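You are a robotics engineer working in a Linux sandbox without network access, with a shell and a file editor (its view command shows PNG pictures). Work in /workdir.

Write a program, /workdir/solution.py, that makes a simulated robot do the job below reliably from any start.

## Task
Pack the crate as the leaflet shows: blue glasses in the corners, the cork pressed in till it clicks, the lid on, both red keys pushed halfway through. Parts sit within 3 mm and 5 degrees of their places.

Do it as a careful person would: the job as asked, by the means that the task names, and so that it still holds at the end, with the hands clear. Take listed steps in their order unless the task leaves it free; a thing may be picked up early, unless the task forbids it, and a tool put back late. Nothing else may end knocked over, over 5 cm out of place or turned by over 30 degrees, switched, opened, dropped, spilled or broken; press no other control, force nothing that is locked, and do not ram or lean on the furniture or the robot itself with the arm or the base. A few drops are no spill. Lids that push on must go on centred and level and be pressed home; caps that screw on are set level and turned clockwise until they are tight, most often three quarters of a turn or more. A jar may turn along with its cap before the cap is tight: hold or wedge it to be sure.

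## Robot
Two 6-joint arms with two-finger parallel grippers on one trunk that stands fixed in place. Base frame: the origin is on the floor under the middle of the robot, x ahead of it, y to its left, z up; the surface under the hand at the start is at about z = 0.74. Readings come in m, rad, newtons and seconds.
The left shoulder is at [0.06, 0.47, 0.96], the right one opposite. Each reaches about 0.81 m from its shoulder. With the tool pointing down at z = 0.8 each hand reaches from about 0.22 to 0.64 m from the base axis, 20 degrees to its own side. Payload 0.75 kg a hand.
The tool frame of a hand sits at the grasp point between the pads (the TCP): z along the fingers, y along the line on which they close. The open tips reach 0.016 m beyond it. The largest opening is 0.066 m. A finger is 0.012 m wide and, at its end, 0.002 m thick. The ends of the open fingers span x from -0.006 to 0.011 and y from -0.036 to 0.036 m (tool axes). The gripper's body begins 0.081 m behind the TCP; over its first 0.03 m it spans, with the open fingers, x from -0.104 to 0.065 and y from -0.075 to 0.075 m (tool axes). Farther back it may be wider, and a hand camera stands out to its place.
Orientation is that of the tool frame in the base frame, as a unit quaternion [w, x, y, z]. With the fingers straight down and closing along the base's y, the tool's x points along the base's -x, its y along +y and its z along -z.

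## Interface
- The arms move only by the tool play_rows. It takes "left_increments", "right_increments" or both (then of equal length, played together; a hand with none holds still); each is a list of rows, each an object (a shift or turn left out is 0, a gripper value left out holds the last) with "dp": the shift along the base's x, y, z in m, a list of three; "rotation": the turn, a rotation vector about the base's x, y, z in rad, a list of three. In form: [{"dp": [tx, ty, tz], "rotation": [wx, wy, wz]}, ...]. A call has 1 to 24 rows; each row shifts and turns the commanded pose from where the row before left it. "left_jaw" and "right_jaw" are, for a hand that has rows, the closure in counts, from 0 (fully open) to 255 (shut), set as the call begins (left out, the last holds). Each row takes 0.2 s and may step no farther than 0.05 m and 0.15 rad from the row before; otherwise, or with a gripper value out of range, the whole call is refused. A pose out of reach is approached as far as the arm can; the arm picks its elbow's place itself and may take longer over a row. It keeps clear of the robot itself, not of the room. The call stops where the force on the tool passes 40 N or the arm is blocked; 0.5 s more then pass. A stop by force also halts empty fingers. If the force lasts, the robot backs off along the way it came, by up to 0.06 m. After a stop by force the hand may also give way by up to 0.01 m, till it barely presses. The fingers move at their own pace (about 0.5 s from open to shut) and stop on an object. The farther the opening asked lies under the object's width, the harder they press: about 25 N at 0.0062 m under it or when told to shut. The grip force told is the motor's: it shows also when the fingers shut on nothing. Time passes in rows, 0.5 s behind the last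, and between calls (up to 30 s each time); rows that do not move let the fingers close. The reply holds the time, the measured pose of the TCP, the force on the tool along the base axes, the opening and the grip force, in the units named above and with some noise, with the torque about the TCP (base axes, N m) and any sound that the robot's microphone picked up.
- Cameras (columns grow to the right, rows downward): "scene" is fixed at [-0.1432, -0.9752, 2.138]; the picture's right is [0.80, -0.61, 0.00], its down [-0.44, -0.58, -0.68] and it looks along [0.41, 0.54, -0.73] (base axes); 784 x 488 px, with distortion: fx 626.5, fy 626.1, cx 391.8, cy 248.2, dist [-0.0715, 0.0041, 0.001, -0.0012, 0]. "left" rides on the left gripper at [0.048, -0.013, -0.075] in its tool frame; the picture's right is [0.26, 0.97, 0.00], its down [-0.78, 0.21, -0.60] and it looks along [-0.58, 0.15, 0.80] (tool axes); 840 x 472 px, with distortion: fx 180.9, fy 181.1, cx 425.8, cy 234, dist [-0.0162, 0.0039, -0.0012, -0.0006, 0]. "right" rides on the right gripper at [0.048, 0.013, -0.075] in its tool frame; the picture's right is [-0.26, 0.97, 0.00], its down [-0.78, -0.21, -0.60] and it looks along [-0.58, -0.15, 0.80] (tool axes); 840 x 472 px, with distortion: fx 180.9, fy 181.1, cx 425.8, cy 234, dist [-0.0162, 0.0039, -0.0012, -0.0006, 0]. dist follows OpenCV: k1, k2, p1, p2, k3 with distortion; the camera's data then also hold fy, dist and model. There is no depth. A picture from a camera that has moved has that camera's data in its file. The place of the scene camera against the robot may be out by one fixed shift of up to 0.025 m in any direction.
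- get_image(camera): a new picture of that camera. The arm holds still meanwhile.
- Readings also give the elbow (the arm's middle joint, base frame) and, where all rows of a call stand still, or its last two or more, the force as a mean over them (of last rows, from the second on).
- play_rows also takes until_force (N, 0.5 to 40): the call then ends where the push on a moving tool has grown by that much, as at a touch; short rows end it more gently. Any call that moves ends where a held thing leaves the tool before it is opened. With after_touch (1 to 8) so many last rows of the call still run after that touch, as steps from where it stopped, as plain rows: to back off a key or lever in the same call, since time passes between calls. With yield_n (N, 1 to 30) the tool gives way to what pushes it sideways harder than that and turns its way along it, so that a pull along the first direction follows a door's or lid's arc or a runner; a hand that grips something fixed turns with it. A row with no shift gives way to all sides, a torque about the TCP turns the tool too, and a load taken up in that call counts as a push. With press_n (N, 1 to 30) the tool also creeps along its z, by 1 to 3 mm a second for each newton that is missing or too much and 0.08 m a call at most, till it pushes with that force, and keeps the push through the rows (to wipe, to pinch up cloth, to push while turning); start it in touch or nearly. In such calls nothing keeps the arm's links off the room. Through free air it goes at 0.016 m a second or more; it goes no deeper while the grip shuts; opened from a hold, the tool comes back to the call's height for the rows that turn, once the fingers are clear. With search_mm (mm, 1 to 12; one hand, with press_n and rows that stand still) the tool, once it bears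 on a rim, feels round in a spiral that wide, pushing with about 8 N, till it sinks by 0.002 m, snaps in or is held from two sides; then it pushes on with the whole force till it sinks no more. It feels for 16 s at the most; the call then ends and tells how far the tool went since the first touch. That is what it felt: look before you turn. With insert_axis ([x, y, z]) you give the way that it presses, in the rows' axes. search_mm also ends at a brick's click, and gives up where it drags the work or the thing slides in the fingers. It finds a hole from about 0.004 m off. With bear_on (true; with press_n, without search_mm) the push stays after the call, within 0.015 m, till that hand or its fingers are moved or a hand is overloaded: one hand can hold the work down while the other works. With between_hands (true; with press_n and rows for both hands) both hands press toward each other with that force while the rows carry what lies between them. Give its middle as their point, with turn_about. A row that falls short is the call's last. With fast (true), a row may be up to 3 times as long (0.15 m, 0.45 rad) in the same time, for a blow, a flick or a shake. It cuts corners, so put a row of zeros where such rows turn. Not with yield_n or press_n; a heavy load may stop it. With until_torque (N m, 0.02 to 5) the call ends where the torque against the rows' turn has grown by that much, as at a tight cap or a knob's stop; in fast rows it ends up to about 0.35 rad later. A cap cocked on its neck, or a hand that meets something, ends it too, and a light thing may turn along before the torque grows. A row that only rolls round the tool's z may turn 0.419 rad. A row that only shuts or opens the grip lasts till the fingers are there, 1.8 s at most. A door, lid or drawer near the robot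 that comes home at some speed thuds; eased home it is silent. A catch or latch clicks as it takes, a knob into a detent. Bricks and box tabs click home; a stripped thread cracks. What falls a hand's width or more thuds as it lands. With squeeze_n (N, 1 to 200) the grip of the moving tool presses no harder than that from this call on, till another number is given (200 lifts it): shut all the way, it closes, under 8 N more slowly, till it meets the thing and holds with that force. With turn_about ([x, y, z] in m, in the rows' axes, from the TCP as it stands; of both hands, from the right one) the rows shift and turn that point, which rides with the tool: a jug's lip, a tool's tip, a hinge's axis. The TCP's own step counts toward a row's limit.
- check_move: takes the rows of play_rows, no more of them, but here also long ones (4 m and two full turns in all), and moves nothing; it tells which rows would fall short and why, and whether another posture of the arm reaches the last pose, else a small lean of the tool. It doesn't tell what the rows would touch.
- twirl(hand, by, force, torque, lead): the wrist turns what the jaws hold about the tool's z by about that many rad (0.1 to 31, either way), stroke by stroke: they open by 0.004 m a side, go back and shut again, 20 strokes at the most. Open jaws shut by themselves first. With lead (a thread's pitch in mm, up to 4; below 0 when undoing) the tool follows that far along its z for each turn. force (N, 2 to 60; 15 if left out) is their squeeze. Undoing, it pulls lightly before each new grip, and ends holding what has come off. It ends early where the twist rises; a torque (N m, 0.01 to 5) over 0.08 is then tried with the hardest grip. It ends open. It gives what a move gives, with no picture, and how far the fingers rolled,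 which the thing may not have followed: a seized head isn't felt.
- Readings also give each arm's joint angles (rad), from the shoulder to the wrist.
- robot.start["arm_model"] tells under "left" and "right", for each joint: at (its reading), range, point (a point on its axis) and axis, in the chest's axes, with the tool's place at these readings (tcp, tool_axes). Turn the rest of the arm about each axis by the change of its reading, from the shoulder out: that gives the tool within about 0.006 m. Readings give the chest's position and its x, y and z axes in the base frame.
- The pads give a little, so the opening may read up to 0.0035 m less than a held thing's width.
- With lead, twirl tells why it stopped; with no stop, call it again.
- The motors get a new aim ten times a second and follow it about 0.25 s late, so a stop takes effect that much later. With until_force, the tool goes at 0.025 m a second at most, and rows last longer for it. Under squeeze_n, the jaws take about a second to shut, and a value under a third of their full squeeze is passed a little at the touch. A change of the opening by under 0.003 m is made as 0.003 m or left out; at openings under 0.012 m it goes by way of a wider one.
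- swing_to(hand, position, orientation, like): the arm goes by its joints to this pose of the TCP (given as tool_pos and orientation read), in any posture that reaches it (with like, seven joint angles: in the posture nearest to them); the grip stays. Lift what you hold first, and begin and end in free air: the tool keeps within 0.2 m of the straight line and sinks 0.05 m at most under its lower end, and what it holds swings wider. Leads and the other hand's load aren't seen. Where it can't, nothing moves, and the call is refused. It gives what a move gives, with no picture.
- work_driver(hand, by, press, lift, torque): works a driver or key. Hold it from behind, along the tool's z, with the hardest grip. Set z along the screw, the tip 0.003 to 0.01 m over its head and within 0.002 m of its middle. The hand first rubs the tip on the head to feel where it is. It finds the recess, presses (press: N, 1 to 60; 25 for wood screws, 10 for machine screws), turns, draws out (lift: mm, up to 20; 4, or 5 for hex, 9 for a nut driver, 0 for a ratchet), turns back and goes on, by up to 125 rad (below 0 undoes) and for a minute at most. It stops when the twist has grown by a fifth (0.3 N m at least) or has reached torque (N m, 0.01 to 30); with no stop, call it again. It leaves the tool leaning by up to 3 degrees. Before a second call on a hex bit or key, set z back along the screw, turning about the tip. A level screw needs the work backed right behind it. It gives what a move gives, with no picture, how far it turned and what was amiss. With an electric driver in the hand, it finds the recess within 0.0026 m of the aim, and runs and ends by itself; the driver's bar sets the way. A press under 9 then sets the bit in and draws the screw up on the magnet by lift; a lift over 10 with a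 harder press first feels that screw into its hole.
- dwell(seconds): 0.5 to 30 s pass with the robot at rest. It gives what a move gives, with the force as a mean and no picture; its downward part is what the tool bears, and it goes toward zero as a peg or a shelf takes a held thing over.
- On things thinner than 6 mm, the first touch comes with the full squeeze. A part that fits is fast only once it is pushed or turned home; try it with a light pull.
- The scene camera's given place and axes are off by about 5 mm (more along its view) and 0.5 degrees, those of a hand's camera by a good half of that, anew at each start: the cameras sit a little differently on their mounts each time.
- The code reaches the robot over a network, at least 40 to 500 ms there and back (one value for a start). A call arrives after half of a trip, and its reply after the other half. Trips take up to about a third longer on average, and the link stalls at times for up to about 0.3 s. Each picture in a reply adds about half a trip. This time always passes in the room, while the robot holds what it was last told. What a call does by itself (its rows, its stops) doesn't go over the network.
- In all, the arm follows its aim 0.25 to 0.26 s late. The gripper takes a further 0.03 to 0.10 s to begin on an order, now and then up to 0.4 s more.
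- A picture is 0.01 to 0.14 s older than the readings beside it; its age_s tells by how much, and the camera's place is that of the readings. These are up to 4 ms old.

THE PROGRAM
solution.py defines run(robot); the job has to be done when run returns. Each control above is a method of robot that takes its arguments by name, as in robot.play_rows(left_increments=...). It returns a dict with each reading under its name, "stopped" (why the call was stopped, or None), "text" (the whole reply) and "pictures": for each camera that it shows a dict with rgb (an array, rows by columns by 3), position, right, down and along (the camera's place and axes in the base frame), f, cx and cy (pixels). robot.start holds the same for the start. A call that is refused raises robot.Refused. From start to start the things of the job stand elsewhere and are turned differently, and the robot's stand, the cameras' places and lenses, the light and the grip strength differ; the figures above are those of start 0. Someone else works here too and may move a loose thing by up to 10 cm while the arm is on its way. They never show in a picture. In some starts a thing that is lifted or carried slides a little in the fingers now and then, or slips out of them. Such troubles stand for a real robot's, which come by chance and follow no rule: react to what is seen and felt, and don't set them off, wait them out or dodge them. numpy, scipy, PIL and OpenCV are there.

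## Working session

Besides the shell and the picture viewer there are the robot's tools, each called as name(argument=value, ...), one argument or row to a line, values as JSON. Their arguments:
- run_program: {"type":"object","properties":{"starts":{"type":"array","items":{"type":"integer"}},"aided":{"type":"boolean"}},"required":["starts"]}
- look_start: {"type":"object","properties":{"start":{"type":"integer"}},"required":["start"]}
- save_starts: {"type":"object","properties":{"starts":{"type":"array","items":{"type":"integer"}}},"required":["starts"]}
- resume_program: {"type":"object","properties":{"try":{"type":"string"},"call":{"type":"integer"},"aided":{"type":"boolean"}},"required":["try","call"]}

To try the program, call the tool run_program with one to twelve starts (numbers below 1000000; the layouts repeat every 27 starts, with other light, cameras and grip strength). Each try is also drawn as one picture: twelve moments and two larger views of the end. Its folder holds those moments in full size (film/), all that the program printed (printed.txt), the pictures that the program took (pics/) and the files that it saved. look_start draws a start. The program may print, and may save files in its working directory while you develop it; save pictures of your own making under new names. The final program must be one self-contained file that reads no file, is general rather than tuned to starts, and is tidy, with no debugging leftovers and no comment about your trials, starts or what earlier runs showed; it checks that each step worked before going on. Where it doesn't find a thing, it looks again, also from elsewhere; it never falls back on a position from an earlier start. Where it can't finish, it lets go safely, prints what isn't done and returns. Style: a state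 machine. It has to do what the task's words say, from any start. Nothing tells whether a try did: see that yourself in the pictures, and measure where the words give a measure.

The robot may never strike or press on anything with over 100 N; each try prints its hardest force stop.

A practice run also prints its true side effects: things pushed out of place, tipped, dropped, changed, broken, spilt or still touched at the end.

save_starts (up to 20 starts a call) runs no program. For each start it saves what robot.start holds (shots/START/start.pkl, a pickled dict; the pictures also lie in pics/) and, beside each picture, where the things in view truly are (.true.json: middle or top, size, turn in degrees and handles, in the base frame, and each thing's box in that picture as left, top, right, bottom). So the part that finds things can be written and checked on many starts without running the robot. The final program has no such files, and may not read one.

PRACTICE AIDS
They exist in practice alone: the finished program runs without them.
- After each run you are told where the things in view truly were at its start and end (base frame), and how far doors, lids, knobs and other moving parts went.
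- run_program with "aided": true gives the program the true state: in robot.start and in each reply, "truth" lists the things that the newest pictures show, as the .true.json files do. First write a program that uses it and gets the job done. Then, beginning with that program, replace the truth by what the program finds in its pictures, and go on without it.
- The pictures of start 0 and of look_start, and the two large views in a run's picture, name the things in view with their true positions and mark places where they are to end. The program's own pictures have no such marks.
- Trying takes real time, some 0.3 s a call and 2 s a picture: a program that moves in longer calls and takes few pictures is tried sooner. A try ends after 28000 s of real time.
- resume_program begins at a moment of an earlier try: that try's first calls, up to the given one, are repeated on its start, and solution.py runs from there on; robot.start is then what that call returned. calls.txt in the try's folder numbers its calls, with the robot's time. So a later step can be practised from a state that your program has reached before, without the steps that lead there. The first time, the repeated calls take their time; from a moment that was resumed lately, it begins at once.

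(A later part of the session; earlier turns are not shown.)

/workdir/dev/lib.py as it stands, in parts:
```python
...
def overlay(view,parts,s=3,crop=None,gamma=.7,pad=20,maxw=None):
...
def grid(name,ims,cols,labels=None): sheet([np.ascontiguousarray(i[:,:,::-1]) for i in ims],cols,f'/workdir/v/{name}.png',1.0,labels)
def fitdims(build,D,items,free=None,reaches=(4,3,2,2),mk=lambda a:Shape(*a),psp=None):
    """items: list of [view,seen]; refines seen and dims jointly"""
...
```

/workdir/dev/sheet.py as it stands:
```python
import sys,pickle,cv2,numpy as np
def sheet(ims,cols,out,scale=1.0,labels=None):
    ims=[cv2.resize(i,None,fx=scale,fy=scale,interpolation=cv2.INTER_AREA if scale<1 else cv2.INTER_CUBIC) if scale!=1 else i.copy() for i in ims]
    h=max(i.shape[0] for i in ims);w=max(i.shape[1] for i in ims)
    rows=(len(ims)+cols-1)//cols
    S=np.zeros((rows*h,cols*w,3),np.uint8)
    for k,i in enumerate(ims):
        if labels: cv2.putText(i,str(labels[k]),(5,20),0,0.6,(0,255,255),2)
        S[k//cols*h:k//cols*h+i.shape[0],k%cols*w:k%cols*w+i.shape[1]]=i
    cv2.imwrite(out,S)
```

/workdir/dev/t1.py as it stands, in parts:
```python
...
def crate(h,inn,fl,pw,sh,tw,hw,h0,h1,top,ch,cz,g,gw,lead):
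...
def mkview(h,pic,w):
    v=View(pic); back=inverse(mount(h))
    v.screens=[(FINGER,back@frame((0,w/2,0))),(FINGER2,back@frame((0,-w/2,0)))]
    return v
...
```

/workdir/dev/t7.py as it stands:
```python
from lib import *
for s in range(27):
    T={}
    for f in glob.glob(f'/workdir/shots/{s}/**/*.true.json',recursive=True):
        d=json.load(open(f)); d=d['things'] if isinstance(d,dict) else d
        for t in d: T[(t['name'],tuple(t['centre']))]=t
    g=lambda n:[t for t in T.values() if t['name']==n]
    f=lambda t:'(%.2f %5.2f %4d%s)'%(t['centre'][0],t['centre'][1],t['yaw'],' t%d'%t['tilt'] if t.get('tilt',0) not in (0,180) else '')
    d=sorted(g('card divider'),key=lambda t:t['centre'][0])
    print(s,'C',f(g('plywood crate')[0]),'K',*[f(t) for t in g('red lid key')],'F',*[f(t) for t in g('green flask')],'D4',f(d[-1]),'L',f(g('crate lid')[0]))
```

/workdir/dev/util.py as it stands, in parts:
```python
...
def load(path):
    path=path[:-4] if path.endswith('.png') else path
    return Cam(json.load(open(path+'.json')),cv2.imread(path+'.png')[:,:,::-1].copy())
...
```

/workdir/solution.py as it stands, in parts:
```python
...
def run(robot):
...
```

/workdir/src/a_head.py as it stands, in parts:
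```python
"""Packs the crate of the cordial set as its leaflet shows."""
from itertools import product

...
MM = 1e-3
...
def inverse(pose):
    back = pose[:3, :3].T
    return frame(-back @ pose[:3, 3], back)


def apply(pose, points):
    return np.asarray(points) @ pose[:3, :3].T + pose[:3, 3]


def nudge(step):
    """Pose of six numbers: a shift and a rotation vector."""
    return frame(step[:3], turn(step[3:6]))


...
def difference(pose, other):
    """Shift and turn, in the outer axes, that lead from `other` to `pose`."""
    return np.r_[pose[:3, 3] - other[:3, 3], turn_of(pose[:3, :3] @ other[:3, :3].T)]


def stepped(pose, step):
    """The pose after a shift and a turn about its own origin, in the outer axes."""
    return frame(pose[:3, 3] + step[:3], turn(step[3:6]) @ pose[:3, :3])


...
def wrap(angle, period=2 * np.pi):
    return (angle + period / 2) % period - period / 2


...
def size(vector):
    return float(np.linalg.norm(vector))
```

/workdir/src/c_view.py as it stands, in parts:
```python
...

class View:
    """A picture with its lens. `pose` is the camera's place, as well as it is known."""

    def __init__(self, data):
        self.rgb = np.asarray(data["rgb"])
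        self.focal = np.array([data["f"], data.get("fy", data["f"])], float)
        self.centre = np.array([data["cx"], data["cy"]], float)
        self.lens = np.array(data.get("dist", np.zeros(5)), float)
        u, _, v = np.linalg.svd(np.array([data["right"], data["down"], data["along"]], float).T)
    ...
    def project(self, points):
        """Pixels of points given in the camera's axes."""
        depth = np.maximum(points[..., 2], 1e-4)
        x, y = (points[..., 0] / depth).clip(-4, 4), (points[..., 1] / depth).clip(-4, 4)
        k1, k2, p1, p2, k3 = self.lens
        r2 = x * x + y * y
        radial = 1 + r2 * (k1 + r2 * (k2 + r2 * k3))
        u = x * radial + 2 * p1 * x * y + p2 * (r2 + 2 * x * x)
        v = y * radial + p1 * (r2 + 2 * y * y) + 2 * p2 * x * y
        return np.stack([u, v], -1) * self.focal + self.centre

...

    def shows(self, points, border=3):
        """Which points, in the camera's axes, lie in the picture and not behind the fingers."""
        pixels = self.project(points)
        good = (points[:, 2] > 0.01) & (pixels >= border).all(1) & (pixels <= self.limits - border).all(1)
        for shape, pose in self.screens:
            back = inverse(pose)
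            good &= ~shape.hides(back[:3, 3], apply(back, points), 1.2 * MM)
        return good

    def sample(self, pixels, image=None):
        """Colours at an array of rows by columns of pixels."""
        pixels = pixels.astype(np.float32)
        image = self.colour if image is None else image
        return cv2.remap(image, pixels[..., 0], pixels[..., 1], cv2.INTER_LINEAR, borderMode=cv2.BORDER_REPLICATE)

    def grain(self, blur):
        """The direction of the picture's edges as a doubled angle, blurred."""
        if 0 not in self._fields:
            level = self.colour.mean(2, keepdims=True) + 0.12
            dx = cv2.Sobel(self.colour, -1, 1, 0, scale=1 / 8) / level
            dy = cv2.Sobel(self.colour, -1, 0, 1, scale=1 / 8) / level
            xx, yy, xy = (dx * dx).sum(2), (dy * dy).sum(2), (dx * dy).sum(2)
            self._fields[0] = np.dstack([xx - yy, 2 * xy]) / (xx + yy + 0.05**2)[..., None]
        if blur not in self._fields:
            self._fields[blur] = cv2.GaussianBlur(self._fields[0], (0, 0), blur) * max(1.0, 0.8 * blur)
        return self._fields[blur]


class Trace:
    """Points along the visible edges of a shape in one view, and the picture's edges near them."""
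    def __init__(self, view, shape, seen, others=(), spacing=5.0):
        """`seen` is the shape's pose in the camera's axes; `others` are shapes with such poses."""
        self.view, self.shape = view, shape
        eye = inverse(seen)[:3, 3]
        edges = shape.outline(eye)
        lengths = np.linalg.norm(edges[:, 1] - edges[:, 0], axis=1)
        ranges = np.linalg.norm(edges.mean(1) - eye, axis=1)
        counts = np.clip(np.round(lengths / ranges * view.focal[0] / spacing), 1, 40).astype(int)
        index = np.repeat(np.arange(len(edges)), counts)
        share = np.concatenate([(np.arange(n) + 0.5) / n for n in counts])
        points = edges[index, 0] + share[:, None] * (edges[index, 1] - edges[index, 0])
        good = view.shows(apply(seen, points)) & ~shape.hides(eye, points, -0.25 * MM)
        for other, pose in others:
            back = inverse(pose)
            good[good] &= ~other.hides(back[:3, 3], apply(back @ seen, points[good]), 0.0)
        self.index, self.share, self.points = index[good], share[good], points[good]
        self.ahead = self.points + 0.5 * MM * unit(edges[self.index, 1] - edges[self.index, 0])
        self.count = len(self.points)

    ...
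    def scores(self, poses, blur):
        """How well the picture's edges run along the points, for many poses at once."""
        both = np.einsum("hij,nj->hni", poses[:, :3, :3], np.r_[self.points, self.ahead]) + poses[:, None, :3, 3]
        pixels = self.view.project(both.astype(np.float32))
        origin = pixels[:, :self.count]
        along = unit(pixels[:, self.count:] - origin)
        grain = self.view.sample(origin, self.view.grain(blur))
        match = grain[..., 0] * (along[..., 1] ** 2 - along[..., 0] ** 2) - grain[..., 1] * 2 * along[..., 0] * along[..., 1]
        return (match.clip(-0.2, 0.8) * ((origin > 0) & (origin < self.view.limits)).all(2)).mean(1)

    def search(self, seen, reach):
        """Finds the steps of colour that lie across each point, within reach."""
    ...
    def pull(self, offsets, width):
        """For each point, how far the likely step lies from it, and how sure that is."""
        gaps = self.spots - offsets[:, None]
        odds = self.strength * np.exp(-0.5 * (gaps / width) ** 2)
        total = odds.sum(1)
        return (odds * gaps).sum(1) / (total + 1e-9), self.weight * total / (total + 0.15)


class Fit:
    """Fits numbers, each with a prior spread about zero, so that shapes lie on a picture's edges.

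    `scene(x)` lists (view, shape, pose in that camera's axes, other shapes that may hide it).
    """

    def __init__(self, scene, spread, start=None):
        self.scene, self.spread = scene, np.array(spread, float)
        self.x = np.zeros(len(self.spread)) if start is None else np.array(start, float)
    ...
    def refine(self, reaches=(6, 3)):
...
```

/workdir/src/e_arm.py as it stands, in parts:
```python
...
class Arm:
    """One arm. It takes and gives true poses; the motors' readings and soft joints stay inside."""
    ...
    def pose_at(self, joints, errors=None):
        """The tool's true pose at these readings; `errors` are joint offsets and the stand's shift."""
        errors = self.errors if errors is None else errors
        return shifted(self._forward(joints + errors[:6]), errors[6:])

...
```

View /workdir/v/a.png

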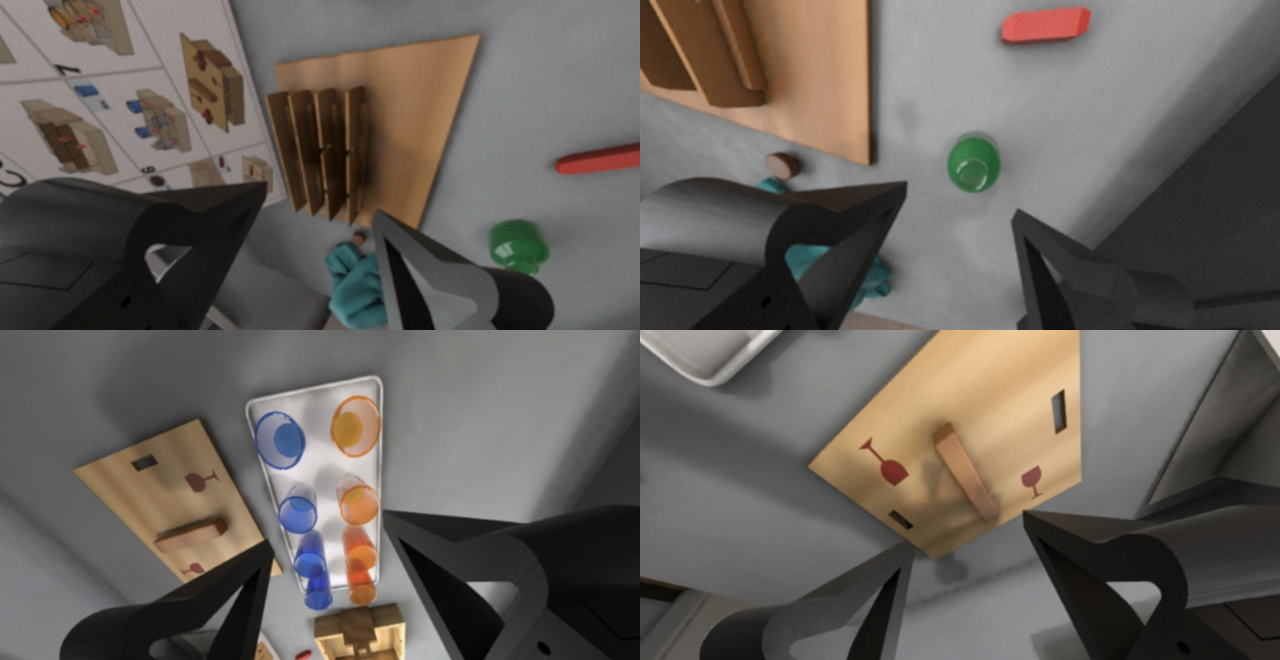

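```bash
cd /workdir
cat > src/b_shape.py <<'E'
# ---------------------------------------------------------------- shapes


def box(xs, ys, zs):
    return np.array(list(product(xs, ys, zs)), float)


def loop(points):
    return [(a, b) for a, b in zip(points, [*points[1:], points[0]])]


def rectangle(x, y, z, centre=(0, 0)):
    return [(centre[0] + a * x, centre[1] + b * y, z) for a, b in ((1, 1), (-1, 1), (-1, -1), (1, -1))]


def circle(radius, z, count=24):
    angles = np.arange(count) * 2 * np.pi / count
    return np.c_[radius * np.cos(angles), radius * np.sin(angles), np.full(count, z)]


def stack(*loops):
    """The edges of a solid through loops with equally many corners."""
    return [edge for points in loops for edge in loop(points)] + [pair for a, b in zip(loops, loops[1:]) for pair in zip(a, b)]


class Shape:
    """A rigid thing, given in millimetres: convex solids, and the edges that show in a picture."""

    def __init__(self, solids, edges=(), opaque=True):
        self.corners = [np.array(solid, float) * MM for solid in solids]
        self.hulls = [ConvexHull(corners) for corners in self.corners]
        faces = [np.unique(hull.equations.round(7), axis=0) for hull in self.hulls]
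        most = max(len(f) for f in faces)
        self.faces = np.array([f[np.arange(most) % len(f)] for f in faces])
        self.edges = np.array(edges, float).reshape(-1, 2, 3) * MM
        self.opaque = opaque
        self.vertices = np.concatenate(self.corners)
        self.low, self.high = self.vertices.min(0), self.vertices.max(0)
        self.middle = (self.low + self.high) / 2
        self.radius = np.linalg.norm(self.vertices - self.middle, axis=1).max()

    def outline(self, eye):
        """The edges to look for from a point of view."""
        return self.edges

    def hides(self, eye, points, margin):
        """Which of the points are out of sight behind the solids, grown by the margin."""
        normals, offsets = self.faces[..., :3], self.faces[..., 3]
        start = normals @ eye + offsets - margin
        slope = ((points - eye) @ normals.reshape(-1, 3).T).reshape(len(points), *start.shape)
        crossing = -start / np.where(np.abs(slope) < 1e-12, 1e-12, slope)
        entry = np.where(slope < 0, crossing, 0).max(2).clip(0)
        leave = np.where(slope >= 0, crossing, 1).min(2).clip(max=1)
        return (entry < leave).any(1)

    def distance(self, points):
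        """A lower bound of each point's distance from the solids; negative inside."""
        heights = (points @ self.faces[..., :3].reshape(-1, 3).T).reshape(len(points), *self.faces.shape[:2])
        return (heights + self.faces[..., 3]).max(2).min(1)

    @cached_property
    def wire(self):
        """Points every few millimetres along the creases of the solids."""
        points = [self.vertices]
        for hull in self.hulls:
            for face, (corners, beside) in enumerate(zip(hull.simplices, hull.neighbors)):
                for k, other in enumerate(beside):
                    if other > face and hull.equations[face, :3] @ hull.equations[other, :3] < 0.99:
                        a, b = hull.points[np.delete(corners, k)]
                        points.append(np.linspace(a, b, int(size(b - a) / (5 * MM)) + 2)[1:-1])
        points = np.concatenate(points)
        return points[np.unique((points / (2 * MM)).round(), axis=0, return_index=True)[1]]

    @cached_property
    def cloud(self):
        """Points spread through the solids, and points spread round them."""
        random = np.random.default_rng(0)
        inner = random.uniform(self.low, self.high, (3000, 3))
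        rim = 4 * MM + 0.15 * self.radius
        outer = random.uniform(self.low - rim, self.high + rim, (600, 3))
        return inner[self.distance(inner) < -0.5 * MM][:70], outer[self.distance(outer) > 0]


class Round(Shape):
    """A thing turned on a lathe: runs of (radius, height) that each make a convex solid, and rings."""

    def __init__(self, runs, rings, opaque=True):
        solids = [np.concatenate([circle(*point, 12) for point in run]) for run in runs]
        super().__init__(solids, [edge for ring in rings for edge in loop(circle(*ring))], opaque)
        self.flanks = np.array([pair for run in runs for pair in zip(run, run[1:])], float) * MM

    def outline(self, eye):
        radii, heights = self.flanks[..., 0], self.flanks[..., 1]
        taper = (radii[:, 1] - radii[:, 0]) / (heights[:, 1] - heights[:, 0])
        cosine = (radii[:, 0] + taper * (eye[2] - heights[:, 0])) / max(size(eye[:2]), 1e-6)
        radii = radii * (abs(cosine) < 1)[:, None]
        sides = []
        for sign in (-1, 1):
            angle = (np.arctan2(eye[1], eye[0]) + sign * np.arccos(cosine.clip(-1, 1)))[:, None]
            sides.append(np.dstack([radii * np.cos(angle), radii * np.sin(angle), np.where(radii > 0, heights, self.middle[2])]))
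        return np.concatenate([self.edges, *sides])
E
sed -i 's/^from itertools import product/from functools import cached_property, lru_cache\nfrom itertools import product/' src/a_head.py
python - <<'E'
import re
p='/workdir/src/c_view.py'; s=open(p).read()
s=s.replace("counts = np.clip(np.round(lengths / ranges * view.focal[0] / spacing), 1, 40).astype(int)","counts = np.clip(np.round(lengths / ranges * view.focal[0] / spacing), lengths > 0, 40).astype(int)")
s=s.replace("""        good = view.shows(apply(seen, points)) & ~shape.hides(eye, points, -0.25 * MM)
        for other, pose in others:
            back = inverse(pose)
            good[good] &= ~other.hides(back[:3, 3], apply(back @ seen, points[good]), 0.0)
""","""        good = view.shows(apply(seen, points), others)
        if shape.opaque:
            good[good] = ~shape.hides(eye, points[good], -0.25 * MM)
""")
s=s.replace('''    def shows(self, points, border=3):
        """Which points, in the camera's axes, lie in the picture and not behind the fingers."""
        pixels = self.project(points)
        good = (points[:, 2] > 0.01) & (pixels >= border).all(1) & (pixels <= self.limits - border).all(1)
        for shape, pose in self.screens:
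            back = inverse(pose)
            good &= ~shape.hides(back[:3, 3], apply(back, points), 1.2 * MM)
        return good
''','''    def shows(self, points, others=()):
        """Which points, in the camera's axes, lie in the picture and not behind the hands or other shapes."""
        pixels = self.project(points)
        good = (points[:, 2] > 0.01) & (pixels >= 3).all(1) & (pixels <= self.limits - 3).all(1)
        for shapes, margin in ((self.screens, 1.2 * MM), (others, -0.25 * MM)):
            for shape, pose in shapes:
                back = inverse(pose)
                good[good] = ~shape.hides(back[:3, 3], apply(back, points[good]), margin)
        return good
''')
s=s.replace('''    def grain(self, blur):''','''    def stain(self, tint):
        """How much each pixel has a tint, from 0 to 1."""
        if tint not in self._fields:
            if "hsv" not in self._fields:
                self._fields["hsv"] = cv2.cvtColor(self.colour, cv2.COLOR_RGB2HSV)
            hue, saturation, value = np.moveaxis(self._fields["hsv"], 2, 0)
            match = np.minimum.reduce([(tint.width - abs(wrap(hue - tint.hue, 360))) / (0.4 * tint.width),
                                       (saturation - tint.saturation) / 0.12, (value - tint.value) / 0.04])
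            self._fields[tint] = (match + 0.5).clip(0, 1).astype(np.float32)
        return self._fields[tint]

    def grain(self, blur):''')
s=s.replace('''class View:''','''Tint = namedtuple("Tint", "hue width saturation value")


class View:''')
s=s.replace('''class Fit:''','''class Patch:
    """Points that should have a shape's tint in one view, and points round it that should not."""

    def __init__(self, view, shape, tint, seen, others=()):
        self.view, self.image = view, view.stain(tint)
        inner, outer = shape.cloud
        eye = inverse(seen)[:3, 3]
        outer = outer[~shape.hides(eye, eye + 3 * (outer - eye), 0.006 * size(eye))][:70]
        self.inner, self.outer = (points[view.shows(apply(seen, points), others)] for points in (inner, outer))
        self.share = len(self.inner) / len(inner)

    def means(self, poses):
        """The mean tint inside and outside, for many poses at once."""
        return [self.view.sample(self.view.project(spread_out(poses, points)), self.image).mean(1)
                if len(points) > 3 else np.zeros(len(poses)) for points in (self.inner, self.outer)]


def spread_out(poses, points):
    """The points under each of many poses."""
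    return (points @ poses[:, :3, :3].transpose(0, 2, 1) + poses[:, None, :3, 3]).astype(np.float32)


def hunt(sights, spread, tint=None, count=500):
    """Searches for the six numbers x at which shapes best match pictures; gives a few, best first.

    A sight is (view, shape, outer, inner, others): the shape's pose in the camera's axes is outer x inner.
    """
    random = np.random.default_rng(count)
    traces = [(Trace(view, shape, outer @ inner, others, 9.0), outer, inner) for view, shape, outer, inner, others in sights]
    traces = [entry for entry in traces if entry[0].count >= 3]
    patches = [(Patch(view, shape, tint, outer @ inner, others), outer, inner) for view, shape, outer, inner, others in sights if tint]
    steps = random.normal(size=(2 * count, 6)) * spread
    steps[0] = 0
    for blur, shrink, colour in ((4, 0.35, 0.6), (2.5, 0.17, 0.4), (1.6, 0.08, 0.3), (1.1, 0, 0.2)):
        moves = np.tile(np.eye(4), (len(steps), 1, 1))
        moves[:, :3, :3], moves[:, :3, 3] = Rotation.from_rotvec(steps[:, 3:]).as_matrix(), steps[:, :3]
        score = -0.002 * ((steps / spread) ** 2).sum(1)
        for trace, outer, inner in traces:
            score += trace.scores(outer @ moves @ inner, blur) * trace.count / sum(t.count for t, _, _ in traces)
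        for patch, outer, inner in patches:
            inside, outside = patch.means(outer @ moves @ inner)
            score += colour * (inside - 0.7 * outside) * patch.share / (sum(p.share for p, _, _ in patches) + 1e-6)
        best = steps[np.argsort(-score)[:count // 20]]
        steps = np.r_[best, best[random.integers(len(best), size=count)] + random.normal(size=(count, 6)) * spread * shrink]
    return best


class Fit:''')
s=s.replace('''        both = np.einsum("hij,nj->hni", poses[:, :3, :3], np.r_[self.points, self.ahead]) + poses[:, None, :3, 3]
        pixels = self.view.project(both.astype(np.float32))
''','''        pixels = self.view.project(spread_out(poses, np.r_[self.points, self.ahead]))
''')
s=s.replace('''        k1, k2, p1, p2, k3 = self.lens
''','''        k1, k2, p1, p2, k3 = self.lens.tolist()
''').replace("return np.stack([u, v], -1) * self.focal + self.centre","return np.stack([u * float(self.focal[0]) + float(self.centre[0]), v * float(self.focal[1]) + float(self.centre[1])], -1)")
open(p,'w').write(s)
E
sed -i 's/^from functools/from collections import namedtuple\nfrom functools/' src/a_head.py
cat > dev/t9.py <<'E'
from t1 import *
import t4
P=pickle.load(open('poses2.pkl','rb'))
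items=[]
for s in (6,1,13):
    T,L=pickle.load(open(f'/workdir/runs/006_start{s}/log.pkl','rb'))
    for k,(h,kind,r,pic) in enumerate(L):
        if kind=='crate' and k%2: items.append([mkview(h,pic,r[h+'_grip_width']),P[s,k][0]])
D=dict(h=51.5,inn=81,fl=7.5,pw=30,sh=81,tw=15,hw=6.4,h0=89,h1=106.6,top=116,ch=2,cz=4,g=27.5,gw=2,lead=4)
D=fitdims(crate,D,items,reaches=(2,2))
S=Shape(*crate(**D))
grid('a',[overlay(items[k][0],[(S,items[k][1])],maxw=640) for k in (0,2,4,7)],2)
E
cd dev; python t9.py
```

```text
6 left read-fk [-0.2  0.2  0.2] [0.26 0.33 0.49] cam-fk [-0.1  0.3 -0.8] [0.42 0.46 0.7 ]
6 right read-fk [-0.3 -0.3  0.2] [0.37 0.27 0.47] cam-fk [0.3 0.8 0.7] [0.77 0.34 0.56]
1 left read-fk [-0.4  0.1  0.1] [0.21 0.17 0.37] cam-fk [-0.6  0.1 -1.1] [0.23 0.33 0.49]
1 right read-fk [-0.2 -0.3  0.3] [0.33 0.27 0.34] cam-fk [ 2.8  0.7 -0.1] [0.45 0.97 0.63]
2 0.78 {'h': 51.12, 'inn': 80.92, 'fl': 7.1, 'pw': 29.78, 'sh': 80.96, 'tw': 14.97, 'hw': 6.33, 'h0': 89.03, 'h1': 106.25, 'top': 115.61, 'ch': 1.98, 'cz': 4.21, 'g': 27.51, 'gw': 1.85, 'lead': 4.0}
2 0.78 {'h': 51.06, 'inn': 80.91, 'fl': 7.03, 'pw': 29.74, 'sh': 80.96, 'tw': 14.95, 'hw': 6.32, 'h0': 89.01, 'h1': 106.13, 'top': 115.54, 'ch': 1.98, 'cz': 4.24, 'g': 27.53, 'gw': 1.82, 'lead': 4.0}
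sd {'h': 0.18, 'inn': 0.02, 'fl': 0.19, 'pw': 0.05, 'sh': 0.21, 'tw': 0.06, 'hw': 0.09, 'h0': 0.27, 'h1': 0.31, 'top': 0.22, 'ch': 0.05, 'cz': 0.18, 'g': 0.07, 'gw': 0.06, 'lead': 3.0}
```

View /workdir/v/a.png

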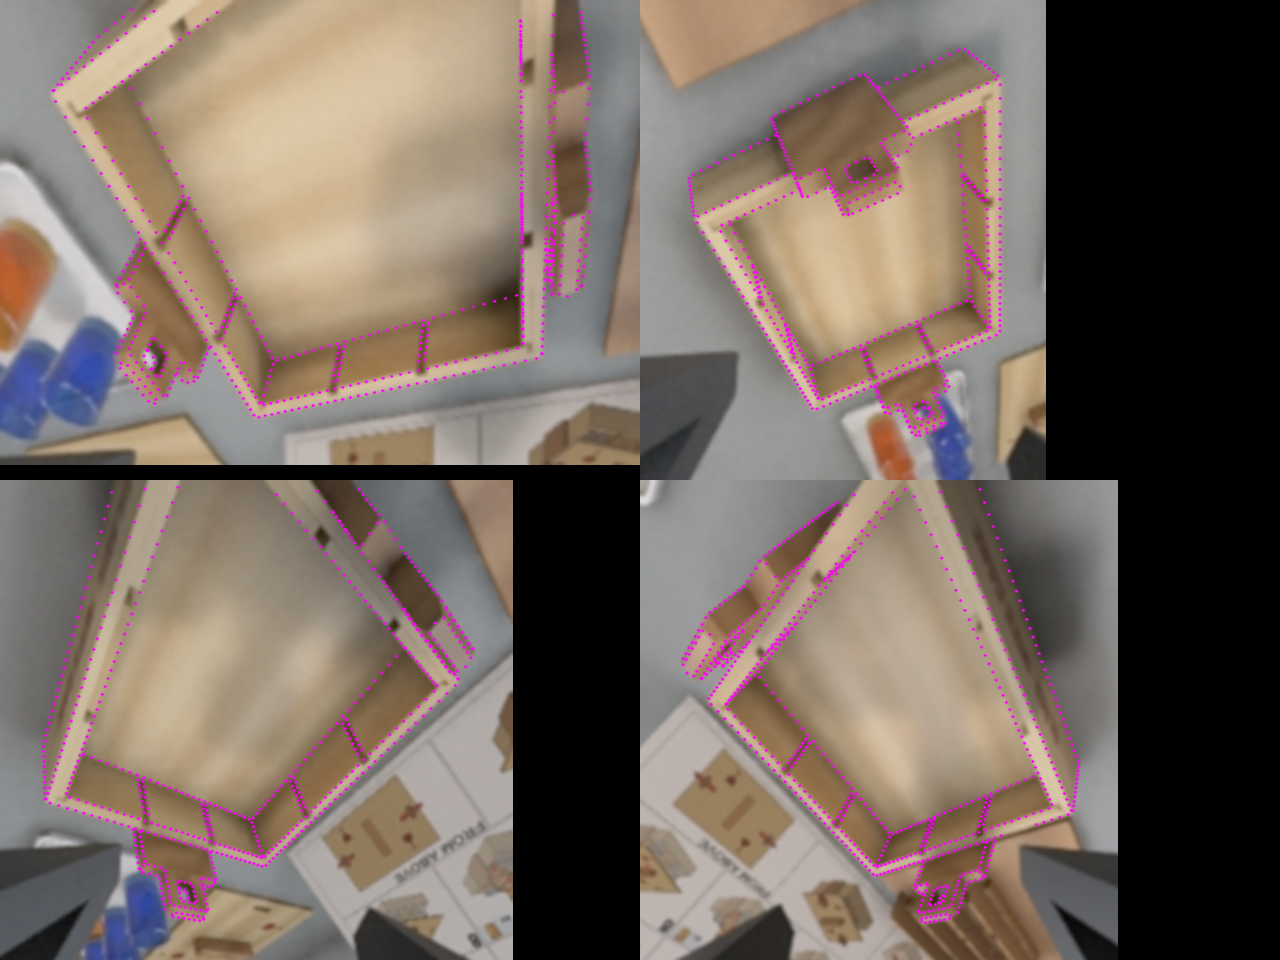

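```bash
cd /workdir; cat > src/d_models.py <<'E'
# ---------------------------------------------------------------- the things, in millimetres

FLOOR, WALL_TOP, POST_SHOULDER, LID_TOP, POST_TOP = 7.5, 51.0, 81.0, 89.0, 115.7
PITCH, TENON = 55.0, 94.5


def crate_shape():
    """Origin under its middle; the posts stand on its y axis."""
    wall, chamfer, hole = WALL_TOP, POST_TOP - 4.2, 106.3
    solids = [box((-90, 90), (-90, 90), (0, FLOOR))]
    edges = stack(rectangle(90, 90, 0), rectangle(90, 90, wall)) + stack(rectangle(81, 81, FLOOR), rectangle(81, 81, wall))
    for a, b in product((-1, 1), repeat=2):
        for at in (b * PITCH / 2 - 1.9, b * PITCH / 2 + 1.9):
            edges += [((81 * a, at, 10), (81 * a, at, 46)), ((at, 81 * a, 10), (at, 81 * a, 46))]
        near, far = (30 * a, 90 * b), (30 * a, 99 * b)
        edges += loop([(*far, 0), (*far, POST_SHOULDER), (*near, POST_SHOULDER), (*near, wall)])[:3]
        for y in (90 * b, 99 * b):
            edges += [((15 * a, y, POST_SHOULDER), (30 * a, y, POST_SHOULDER)), ((15 * a, y, POST_SHOULDER), (15 * a, y, chamfer))]
    for b in (-1, 1):
        post, top = (90 * b, 99 * b), rectangle(13, 2.5, POST_TOP, (0, TENON * b))
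        solids += [box((-90, 90), (81 * b, 90 * b), (0, wall)), box((81 * b, 90 * b), (-90, 90), (0, wall)),
                   box((-30, 30), post, (0, POST_SHOULDER)), box((-15, 15), post, (0, LID_TOP)),
                   box((-15, -6.4), post, (0, chamfer)), box((6.4, 15), post, (0, chamfer)),
                   [*box((-15, 15), post, (hole, chamfer)), *top]]
        edges += loop(top) + [((-30, 99 * b, 0), (30, 99 * b, 0))]
        for y in post:
            edges += loop([(-6.4, y, LID_TOP), (6.4, y, LID_TOP), (6.4, y, hole), (-6.4, y, hole)]) + [((-15, y, chamfer), (15, y, chamfer))]
    return Shape(solids, edges)


CRATE = crate_shape()
WOOD = Tint(36, 16, 0.2, 0.1)

FINGER_POINTS = np.array([
    (10.78, -0.27, 14.72), (-0.83, -0.31, 15.18), (-23.38, 5.75, -48.48), (9.14, 0.95, 14.5), (19.81, 23.8, -38.46),
    (2.6, 1.57, -2.72), (-16.22, 6.62, -56.1), (10.72, 5.58, -43.71), (15.01, 7.18, -56.02), (19.32, 7.75, -59.46),
    (19.29, 7.73, -71.22), (19.85, 25.33, -59.1), (19.78, 25.31, -70.34), (-17.68, 7.07, -60.01), (-17.7, 7.02, -70.52),
    (12.35, 7.62, -62.37), (0.62, 7.42, -62.4), (-10.93, 7.15, -62.46)])
KNUCKLE = np.array([(24 + 6.5 * np.cos(a), y, -52.5 + 7 * np.sin(a)) for a in np.arange(10) * np.pi / 5 for y in (7, 26.5)])
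BLADE = np.array([*box((-1, 11), (0, 2), (15.5,)), (21.5, 5, -38), (21.5, 25, -42), *box((-26,), (7, 26), (-52,)), *box((-20, 21), (8, 26), (-72,))])


def both_fingers(points, opening):
    """The points of the finger on the +y side, and their mirror image, at an opening in metres."""
    points = np.asarray(points, float) + (0, opening / MM / 2, 0)
    return [points, points * (1, -1, 1)]


def finger_marks(points=FINGER_POINTS):
    """The fingers' edges and screw holes that their own camera sees."""
    edges = [points[[a, b]] for a, b in ((0, 1), (1, 2), (3, 4), (5, 6), (5, 7), (6, 8), (9, 10), (11, 12), (13, 14))]
    return edges + [edge for centre in points[15:] for edge in loop(centre + circle(1.15, 0, 6)[:, [0, 2, 1]])]


@lru_cache(maxsize=None)
def fingers(millimetres):
    """Both fingers at an opening, as solids."""
    return Shape(both_fingers(BLADE, millimetres * MM) + both_fingers(KNUCKLE, millimetres * MM))


def marked_fingers(opening, points=FINGER_POINTS):
    """Both fingers at an opening, with the marks by which the camera's mounting is measured."""
    solids = both_fingers(KNUCKLE * (0.95, 1, 1), opening) + both_fingers(box((-17, 19), (8.6, 25), (-70, -60)), opening)
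    return Shape(solids, np.concatenate(both_fingers(finger_marks(points), opening)))
E
cat > src/f_calib.py <<'E'
# ---------------------------------------------------------------- calibration

Sighting = namedtuple("Sighting", "arm joints seen root landmark")


def refit(sights, spread, starts, reaches=(6, 3, 2.5)):
    """The best edge fit of a hunt's sights from several starting points."""
    def scene(x):
        return [(view, shape, outer @ nudge(x) @ inner, others) for view, shape, outer, inner, others in sights]
    fits = [Fit(scene, spread, start).refine(reaches[:-1]) for start in starts]
    return max(fits, key=lambda fit: fit.support).refine(reaches[-1:])


def measure_mount(arm, views):
    """Finds where the camera truly sits on the gripper, from the fingers in its pictures."""
    shape = marked_fingers(arm.opening)
    for view in views:
        view.screens = []
    sights = [(view, shape, inverse(arm.mount), np.eye(4), ()) for view in views]
    spread = np.r_[[3 * MM] * 3, [0.25 * DEG] * 3]
    fit = refit(sights, spread, hunt(sights, spread)[[0, 4, 12]])
    if fit.support > 0.45:
        arm.mount = inverse(nudge(fit.x)) @ arm.mount
    return fit


class Calibration:
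    """Finds both arms' joint offsets from their pictures of things that stand level and still."""

    SPREAD = np.r_[np.array([1, 1, 1, 4, 4, 4]) * DEG, [10 * MM] * 3]

    def __init__(self, arms):
        self.arms, self.sightings, self.landmarks = arms, [], []

    def landmark(self, pose):
        """Enters a thing whose height is known, and gives its number."""
        self.landmarks.append(pose)
        return len(self.landmarks) - 1

    def locate(self, view, shape, pose, spread, tint=None, others=()):
        """A sighting's numbers: the shape's pose in the camera's axes, and the root of its weight."""
        pivot = inverse(view.arm.mount)
        sights = [(view, shape, pivot, inverse(view.pose @ pivot) @ pose, others)]
        fit = refit(sights, 2 * spread + np.r_[[4 * MM] * 3, [2 * DEG] * 3], hunt(sights, spread, tint)[[0, 8]])
        floor = np.diag(np.r_[[0.4 * MM] * 3, [0.1 * DEG] * 3] ** 2)
        root = np.linalg.cholesky(np.linalg.inv(fit.covariance + floor)).T
        return nudge(fit.x) @ sights[0][3], root, fit

    def add(self, view, landmark, seen, root):
        self.sightings.append(Sighting(view.arm, view.joints, seen, root, landmark))

    def solve(self):
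        arms = list(self.arms)

        def places(x):
            return [stepped(pose, [*step[:2], 0, 0, 0, step[2]]) for pose, step in zip(self.landmarks, x[18:].reshape(-1, 3))]

        def misses(x):
            poses = places(x)
            errors = {arm: x[9 * k:9 * k + 9] for k, arm in enumerate(arms)}
            gaps = [s.root @ difference(inverse(s.arm.pose_at(s.joints, errors[s.arm])) @ poses[s.landmark] @ inverse(s.seen), np.eye(4))
                    for s in self.sightings]
            return np.r_[np.ravel(gaps), x[:18] / np.tile(self.SPREAD, 2), x[18:]]

        start = np.r_[arms[0].errors, arms[1].errors, np.zeros(3 * len(self.landmarks))]
        result = least_squares(misses, start, x_scale=0.01, loss="soft_l1", f_scale=2.0, max_nfev=15)
        self.landmarks = places(result.x)
        for k, arm in enumerate(arms):
            arm.errors = result.x[9 * k:9 * k + 9]
        return np.linalg.norm(result.fun[:6 * len(self.sightings)].reshape(-1, 6), axis=1)
E
cat >> src/e_arm.py <<'E'

    # -- camera

    def look(self):
        return self.place_view(View(self.robot.get_image(camera=self.hand)["pictures"][self.hand]), self.joints, self.opening)

    def place_view(self, view, joints, opening):
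        """Gives a view its camera's pose, as far as the arm's errors are known by now."""
        view.arm, view.joints, view.opening = self, joints, opening
        view.pose = self.pose_at(joints) @ self.mount
        view.screens = [(fingers(round(opening / MM)), inverse(self.mount))]
        return view
E
cat > dev/t10.py <<'E'
from lib import *
class FakeRobot:
    def __init__(s,start): s.start=start
rng=np.random.default_rng(0)
groups=[]
for s in (6,1,13):
    T,L=pickle.load(open(f'/workdir/runs/006_start{s}/log.pkl','rb'))
    for h in HANDS:
        R=[(r,p) for hh,k,r,p in L if hh==h and k=='crate'][:4]; groups.append((s,h,R))
for s in range(0,40):
    d=pickle.load(open(f'/workdir/shots/{s}/start.pkl','rb'))
    for h in HANDS: groups.append((s,h,[(d,d['pictures'][h])]))
out=[]
for s,h,R in groups:
    arm=Arm(FakeRobot(R[0][0]),h); m0=arm.mount; vs=[View(p) for r,p in R]; t0=time.time()
    f=measure_mount(arm,vs); out.append([f.support,*(f.x[:3]/MM),*(f.x[3:]/DEG),time.time()-t0])
    if len(R)>1 or f.support<.55: print(s,h,np.round(out[-1],2))
out=np.array(out); print(np.percentile(out,[0,10,50,90,100],axis=0).round(2))
E
cd dev; python t10.py
```

```text
6 left [ 0.82  1.73 -0.1  -1.04 -0.27  0.15  0.12  0.5 ]
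6 right [ 0.83 -1.04  2.08  0.24 -0.17 -0.07  0.29  0.49]
1 left [ 0.83  2.37 -2.2   2.26 -0.16  0.3  -0.15  0.49]
1 right [ 0.82 -5.24  0.91  6.14 -0.32  0.04 -0.25  0.49]
13 left [ 0.82  0.44  0.36 -0.02 -0.1   0.08  0.18  0.46]
13 right [ 0.81  1.56 -2.49  0.18  0.16  0.28 -0.1   0.46]
[[ 0.78 -5.43 -3.37 -8.51 -0.42 -0.41 -0.34  0.11]
 [ 0.81 -3.58 -2.13 -3.81 -0.22 -0.15 -0.16  0.12]
 [ 0.84 -0.45  0.01  0.18  0.01  0.05  0.09  0.12]
 [ 0.85  2.57  1.92  3.65  0.26  0.27  0.23  0.14]
 [ 0.85  3.6   4.96  7.41  0.38  0.4   0.4   0.5 ]]
```

```bash
cd /workdir/dev; cat >> t10.py <<'E'
V=FINGER_POINTS.copy(); V0=V.copy(); n=V.size; sp=np.r_[[.0025]*3,[.2*DEG]*3]
G=[[Arm(FakeRobot(R[0][0]),h),[View(p) for r,p in R][:2],np.r_[o[1:4]*MM,o[4:7]*DEG]] for (s,h,R),o in zip(groups,out)]
for reach in (2.5,2,2,2):
    H=np.eye(n)/1.5**2; g=-(V-V0).ravel()/1.5**2; sup=[]
    for e in G:
        arm,vs,x=e; w=arm.opening; S=marked_fingers(w,V); pose=lambda x:inverse(arm.mount)@nudge(x)
        f=Fit(lambda x:[(v,S,pose(x),()) for v in vs],sp,x).refine((reach,)); e[2]=x=f.x; sup.append(f.support)
        A=np.zeros((n+6,n+6)); b=np.zeros(n+6); A[:6,:6]=np.diag(1/sp**2); b[:6]=-x/sp**2
        Es=[np.concatenate(both_fingers(finger_marks(V+d.reshape(-1,3)*.02),w))*MM for d in np.eye(n)]
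        for v in vs:
            t=Trace(v,S,pose(x)); t.search(pose(x),reach); gap,wt=t.pull(np.zeros(t.count),max(.7,reach/2.5))
            J=[t.offsets(pose(x+d*1e-5))/1e-5 for d in np.eye(6)]
            for E in Es:
                P=E[t.index,0]+t.share[:,None]*(E[t.index,1]-E[t.index,0]); J.append(((v.project(apply(pose(x),P))-t.origin)*t.normal).sum(1)/.02)
            J=np.array(J).T; A+=J.T@(J*wt[:,None]); b+=J.T@(wt*gap)
        K=A[6:,:6]@np.linalg.inv(A[:6,:6]); H+=A[6:,6:]-K@A[:6,6:]; g+=b[6:]-K@b[:6]
    V=V+np.linalg.solve(H,g).reshape(-1,3); print(reach,np.percentile(sup,[0,10,50,90]).round(2))
print(V.round(2).tolist())
for h in HANDS:
    X=np.array([e[2] for e in G if e[0].hand==h])*np.r_[[1e3]*3,[1/DEG]*3]; print(h,X.mean(0).round(2),X.std(0).round(2))
print(np.sqrt(np.diag(f.covariance))*np.r_[[1e3]*3,[1/DEG]*3])
E
python t10.py | tail -9
```

```text
 [ 0.85  3.6   4.96  7.41  0.38  0.4   0.4   0.51]]
2.5 [0.78 0.81 0.84 0.85]
2 [0.76 0.79 0.81 0.83]
2 [0.78 0.81 0.83 0.85]
2 [0.78 0.81 0.83 0.85]
[[10.78, -0.28, 14.8], [-1.13, -0.39, 15.06], [-23.72, 5.7, -48.36], [8.5, 1.83, 14.73], [19.34, 24.16, -38.39], [2.3, 1.5, -2.48], [-16.63, 6.6, -55.97], [10.38, 5.61, -43.78], [14.99, 7.07, -55.97], [18.85, 7.81, -59.02], [18.83, 7.77, -70.37], [19.17, 25.92, -59.13], [19.04, 26.1, -70.35], [-18.13, 7.06, -60.02], [-18.09, 7.02, -70.55], [11.98, 7.58, -62.28], [0.24, 7.38, -62.29], [-11.36, 7.16, -62.32]]
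left [-0.33 -0.47  0.24 -0.01 -0.04  0.04] [2.12 1.36 2.68 0.17 0.14 0.15]
right [-0.15  0.53 -0.1   0.04  0.05  0.05] [2.51 1.8  3.05 0.16 0.17 0.15]
[0.0629 0.0393 0.0331 0.0514 0.0665 0.0664]
```

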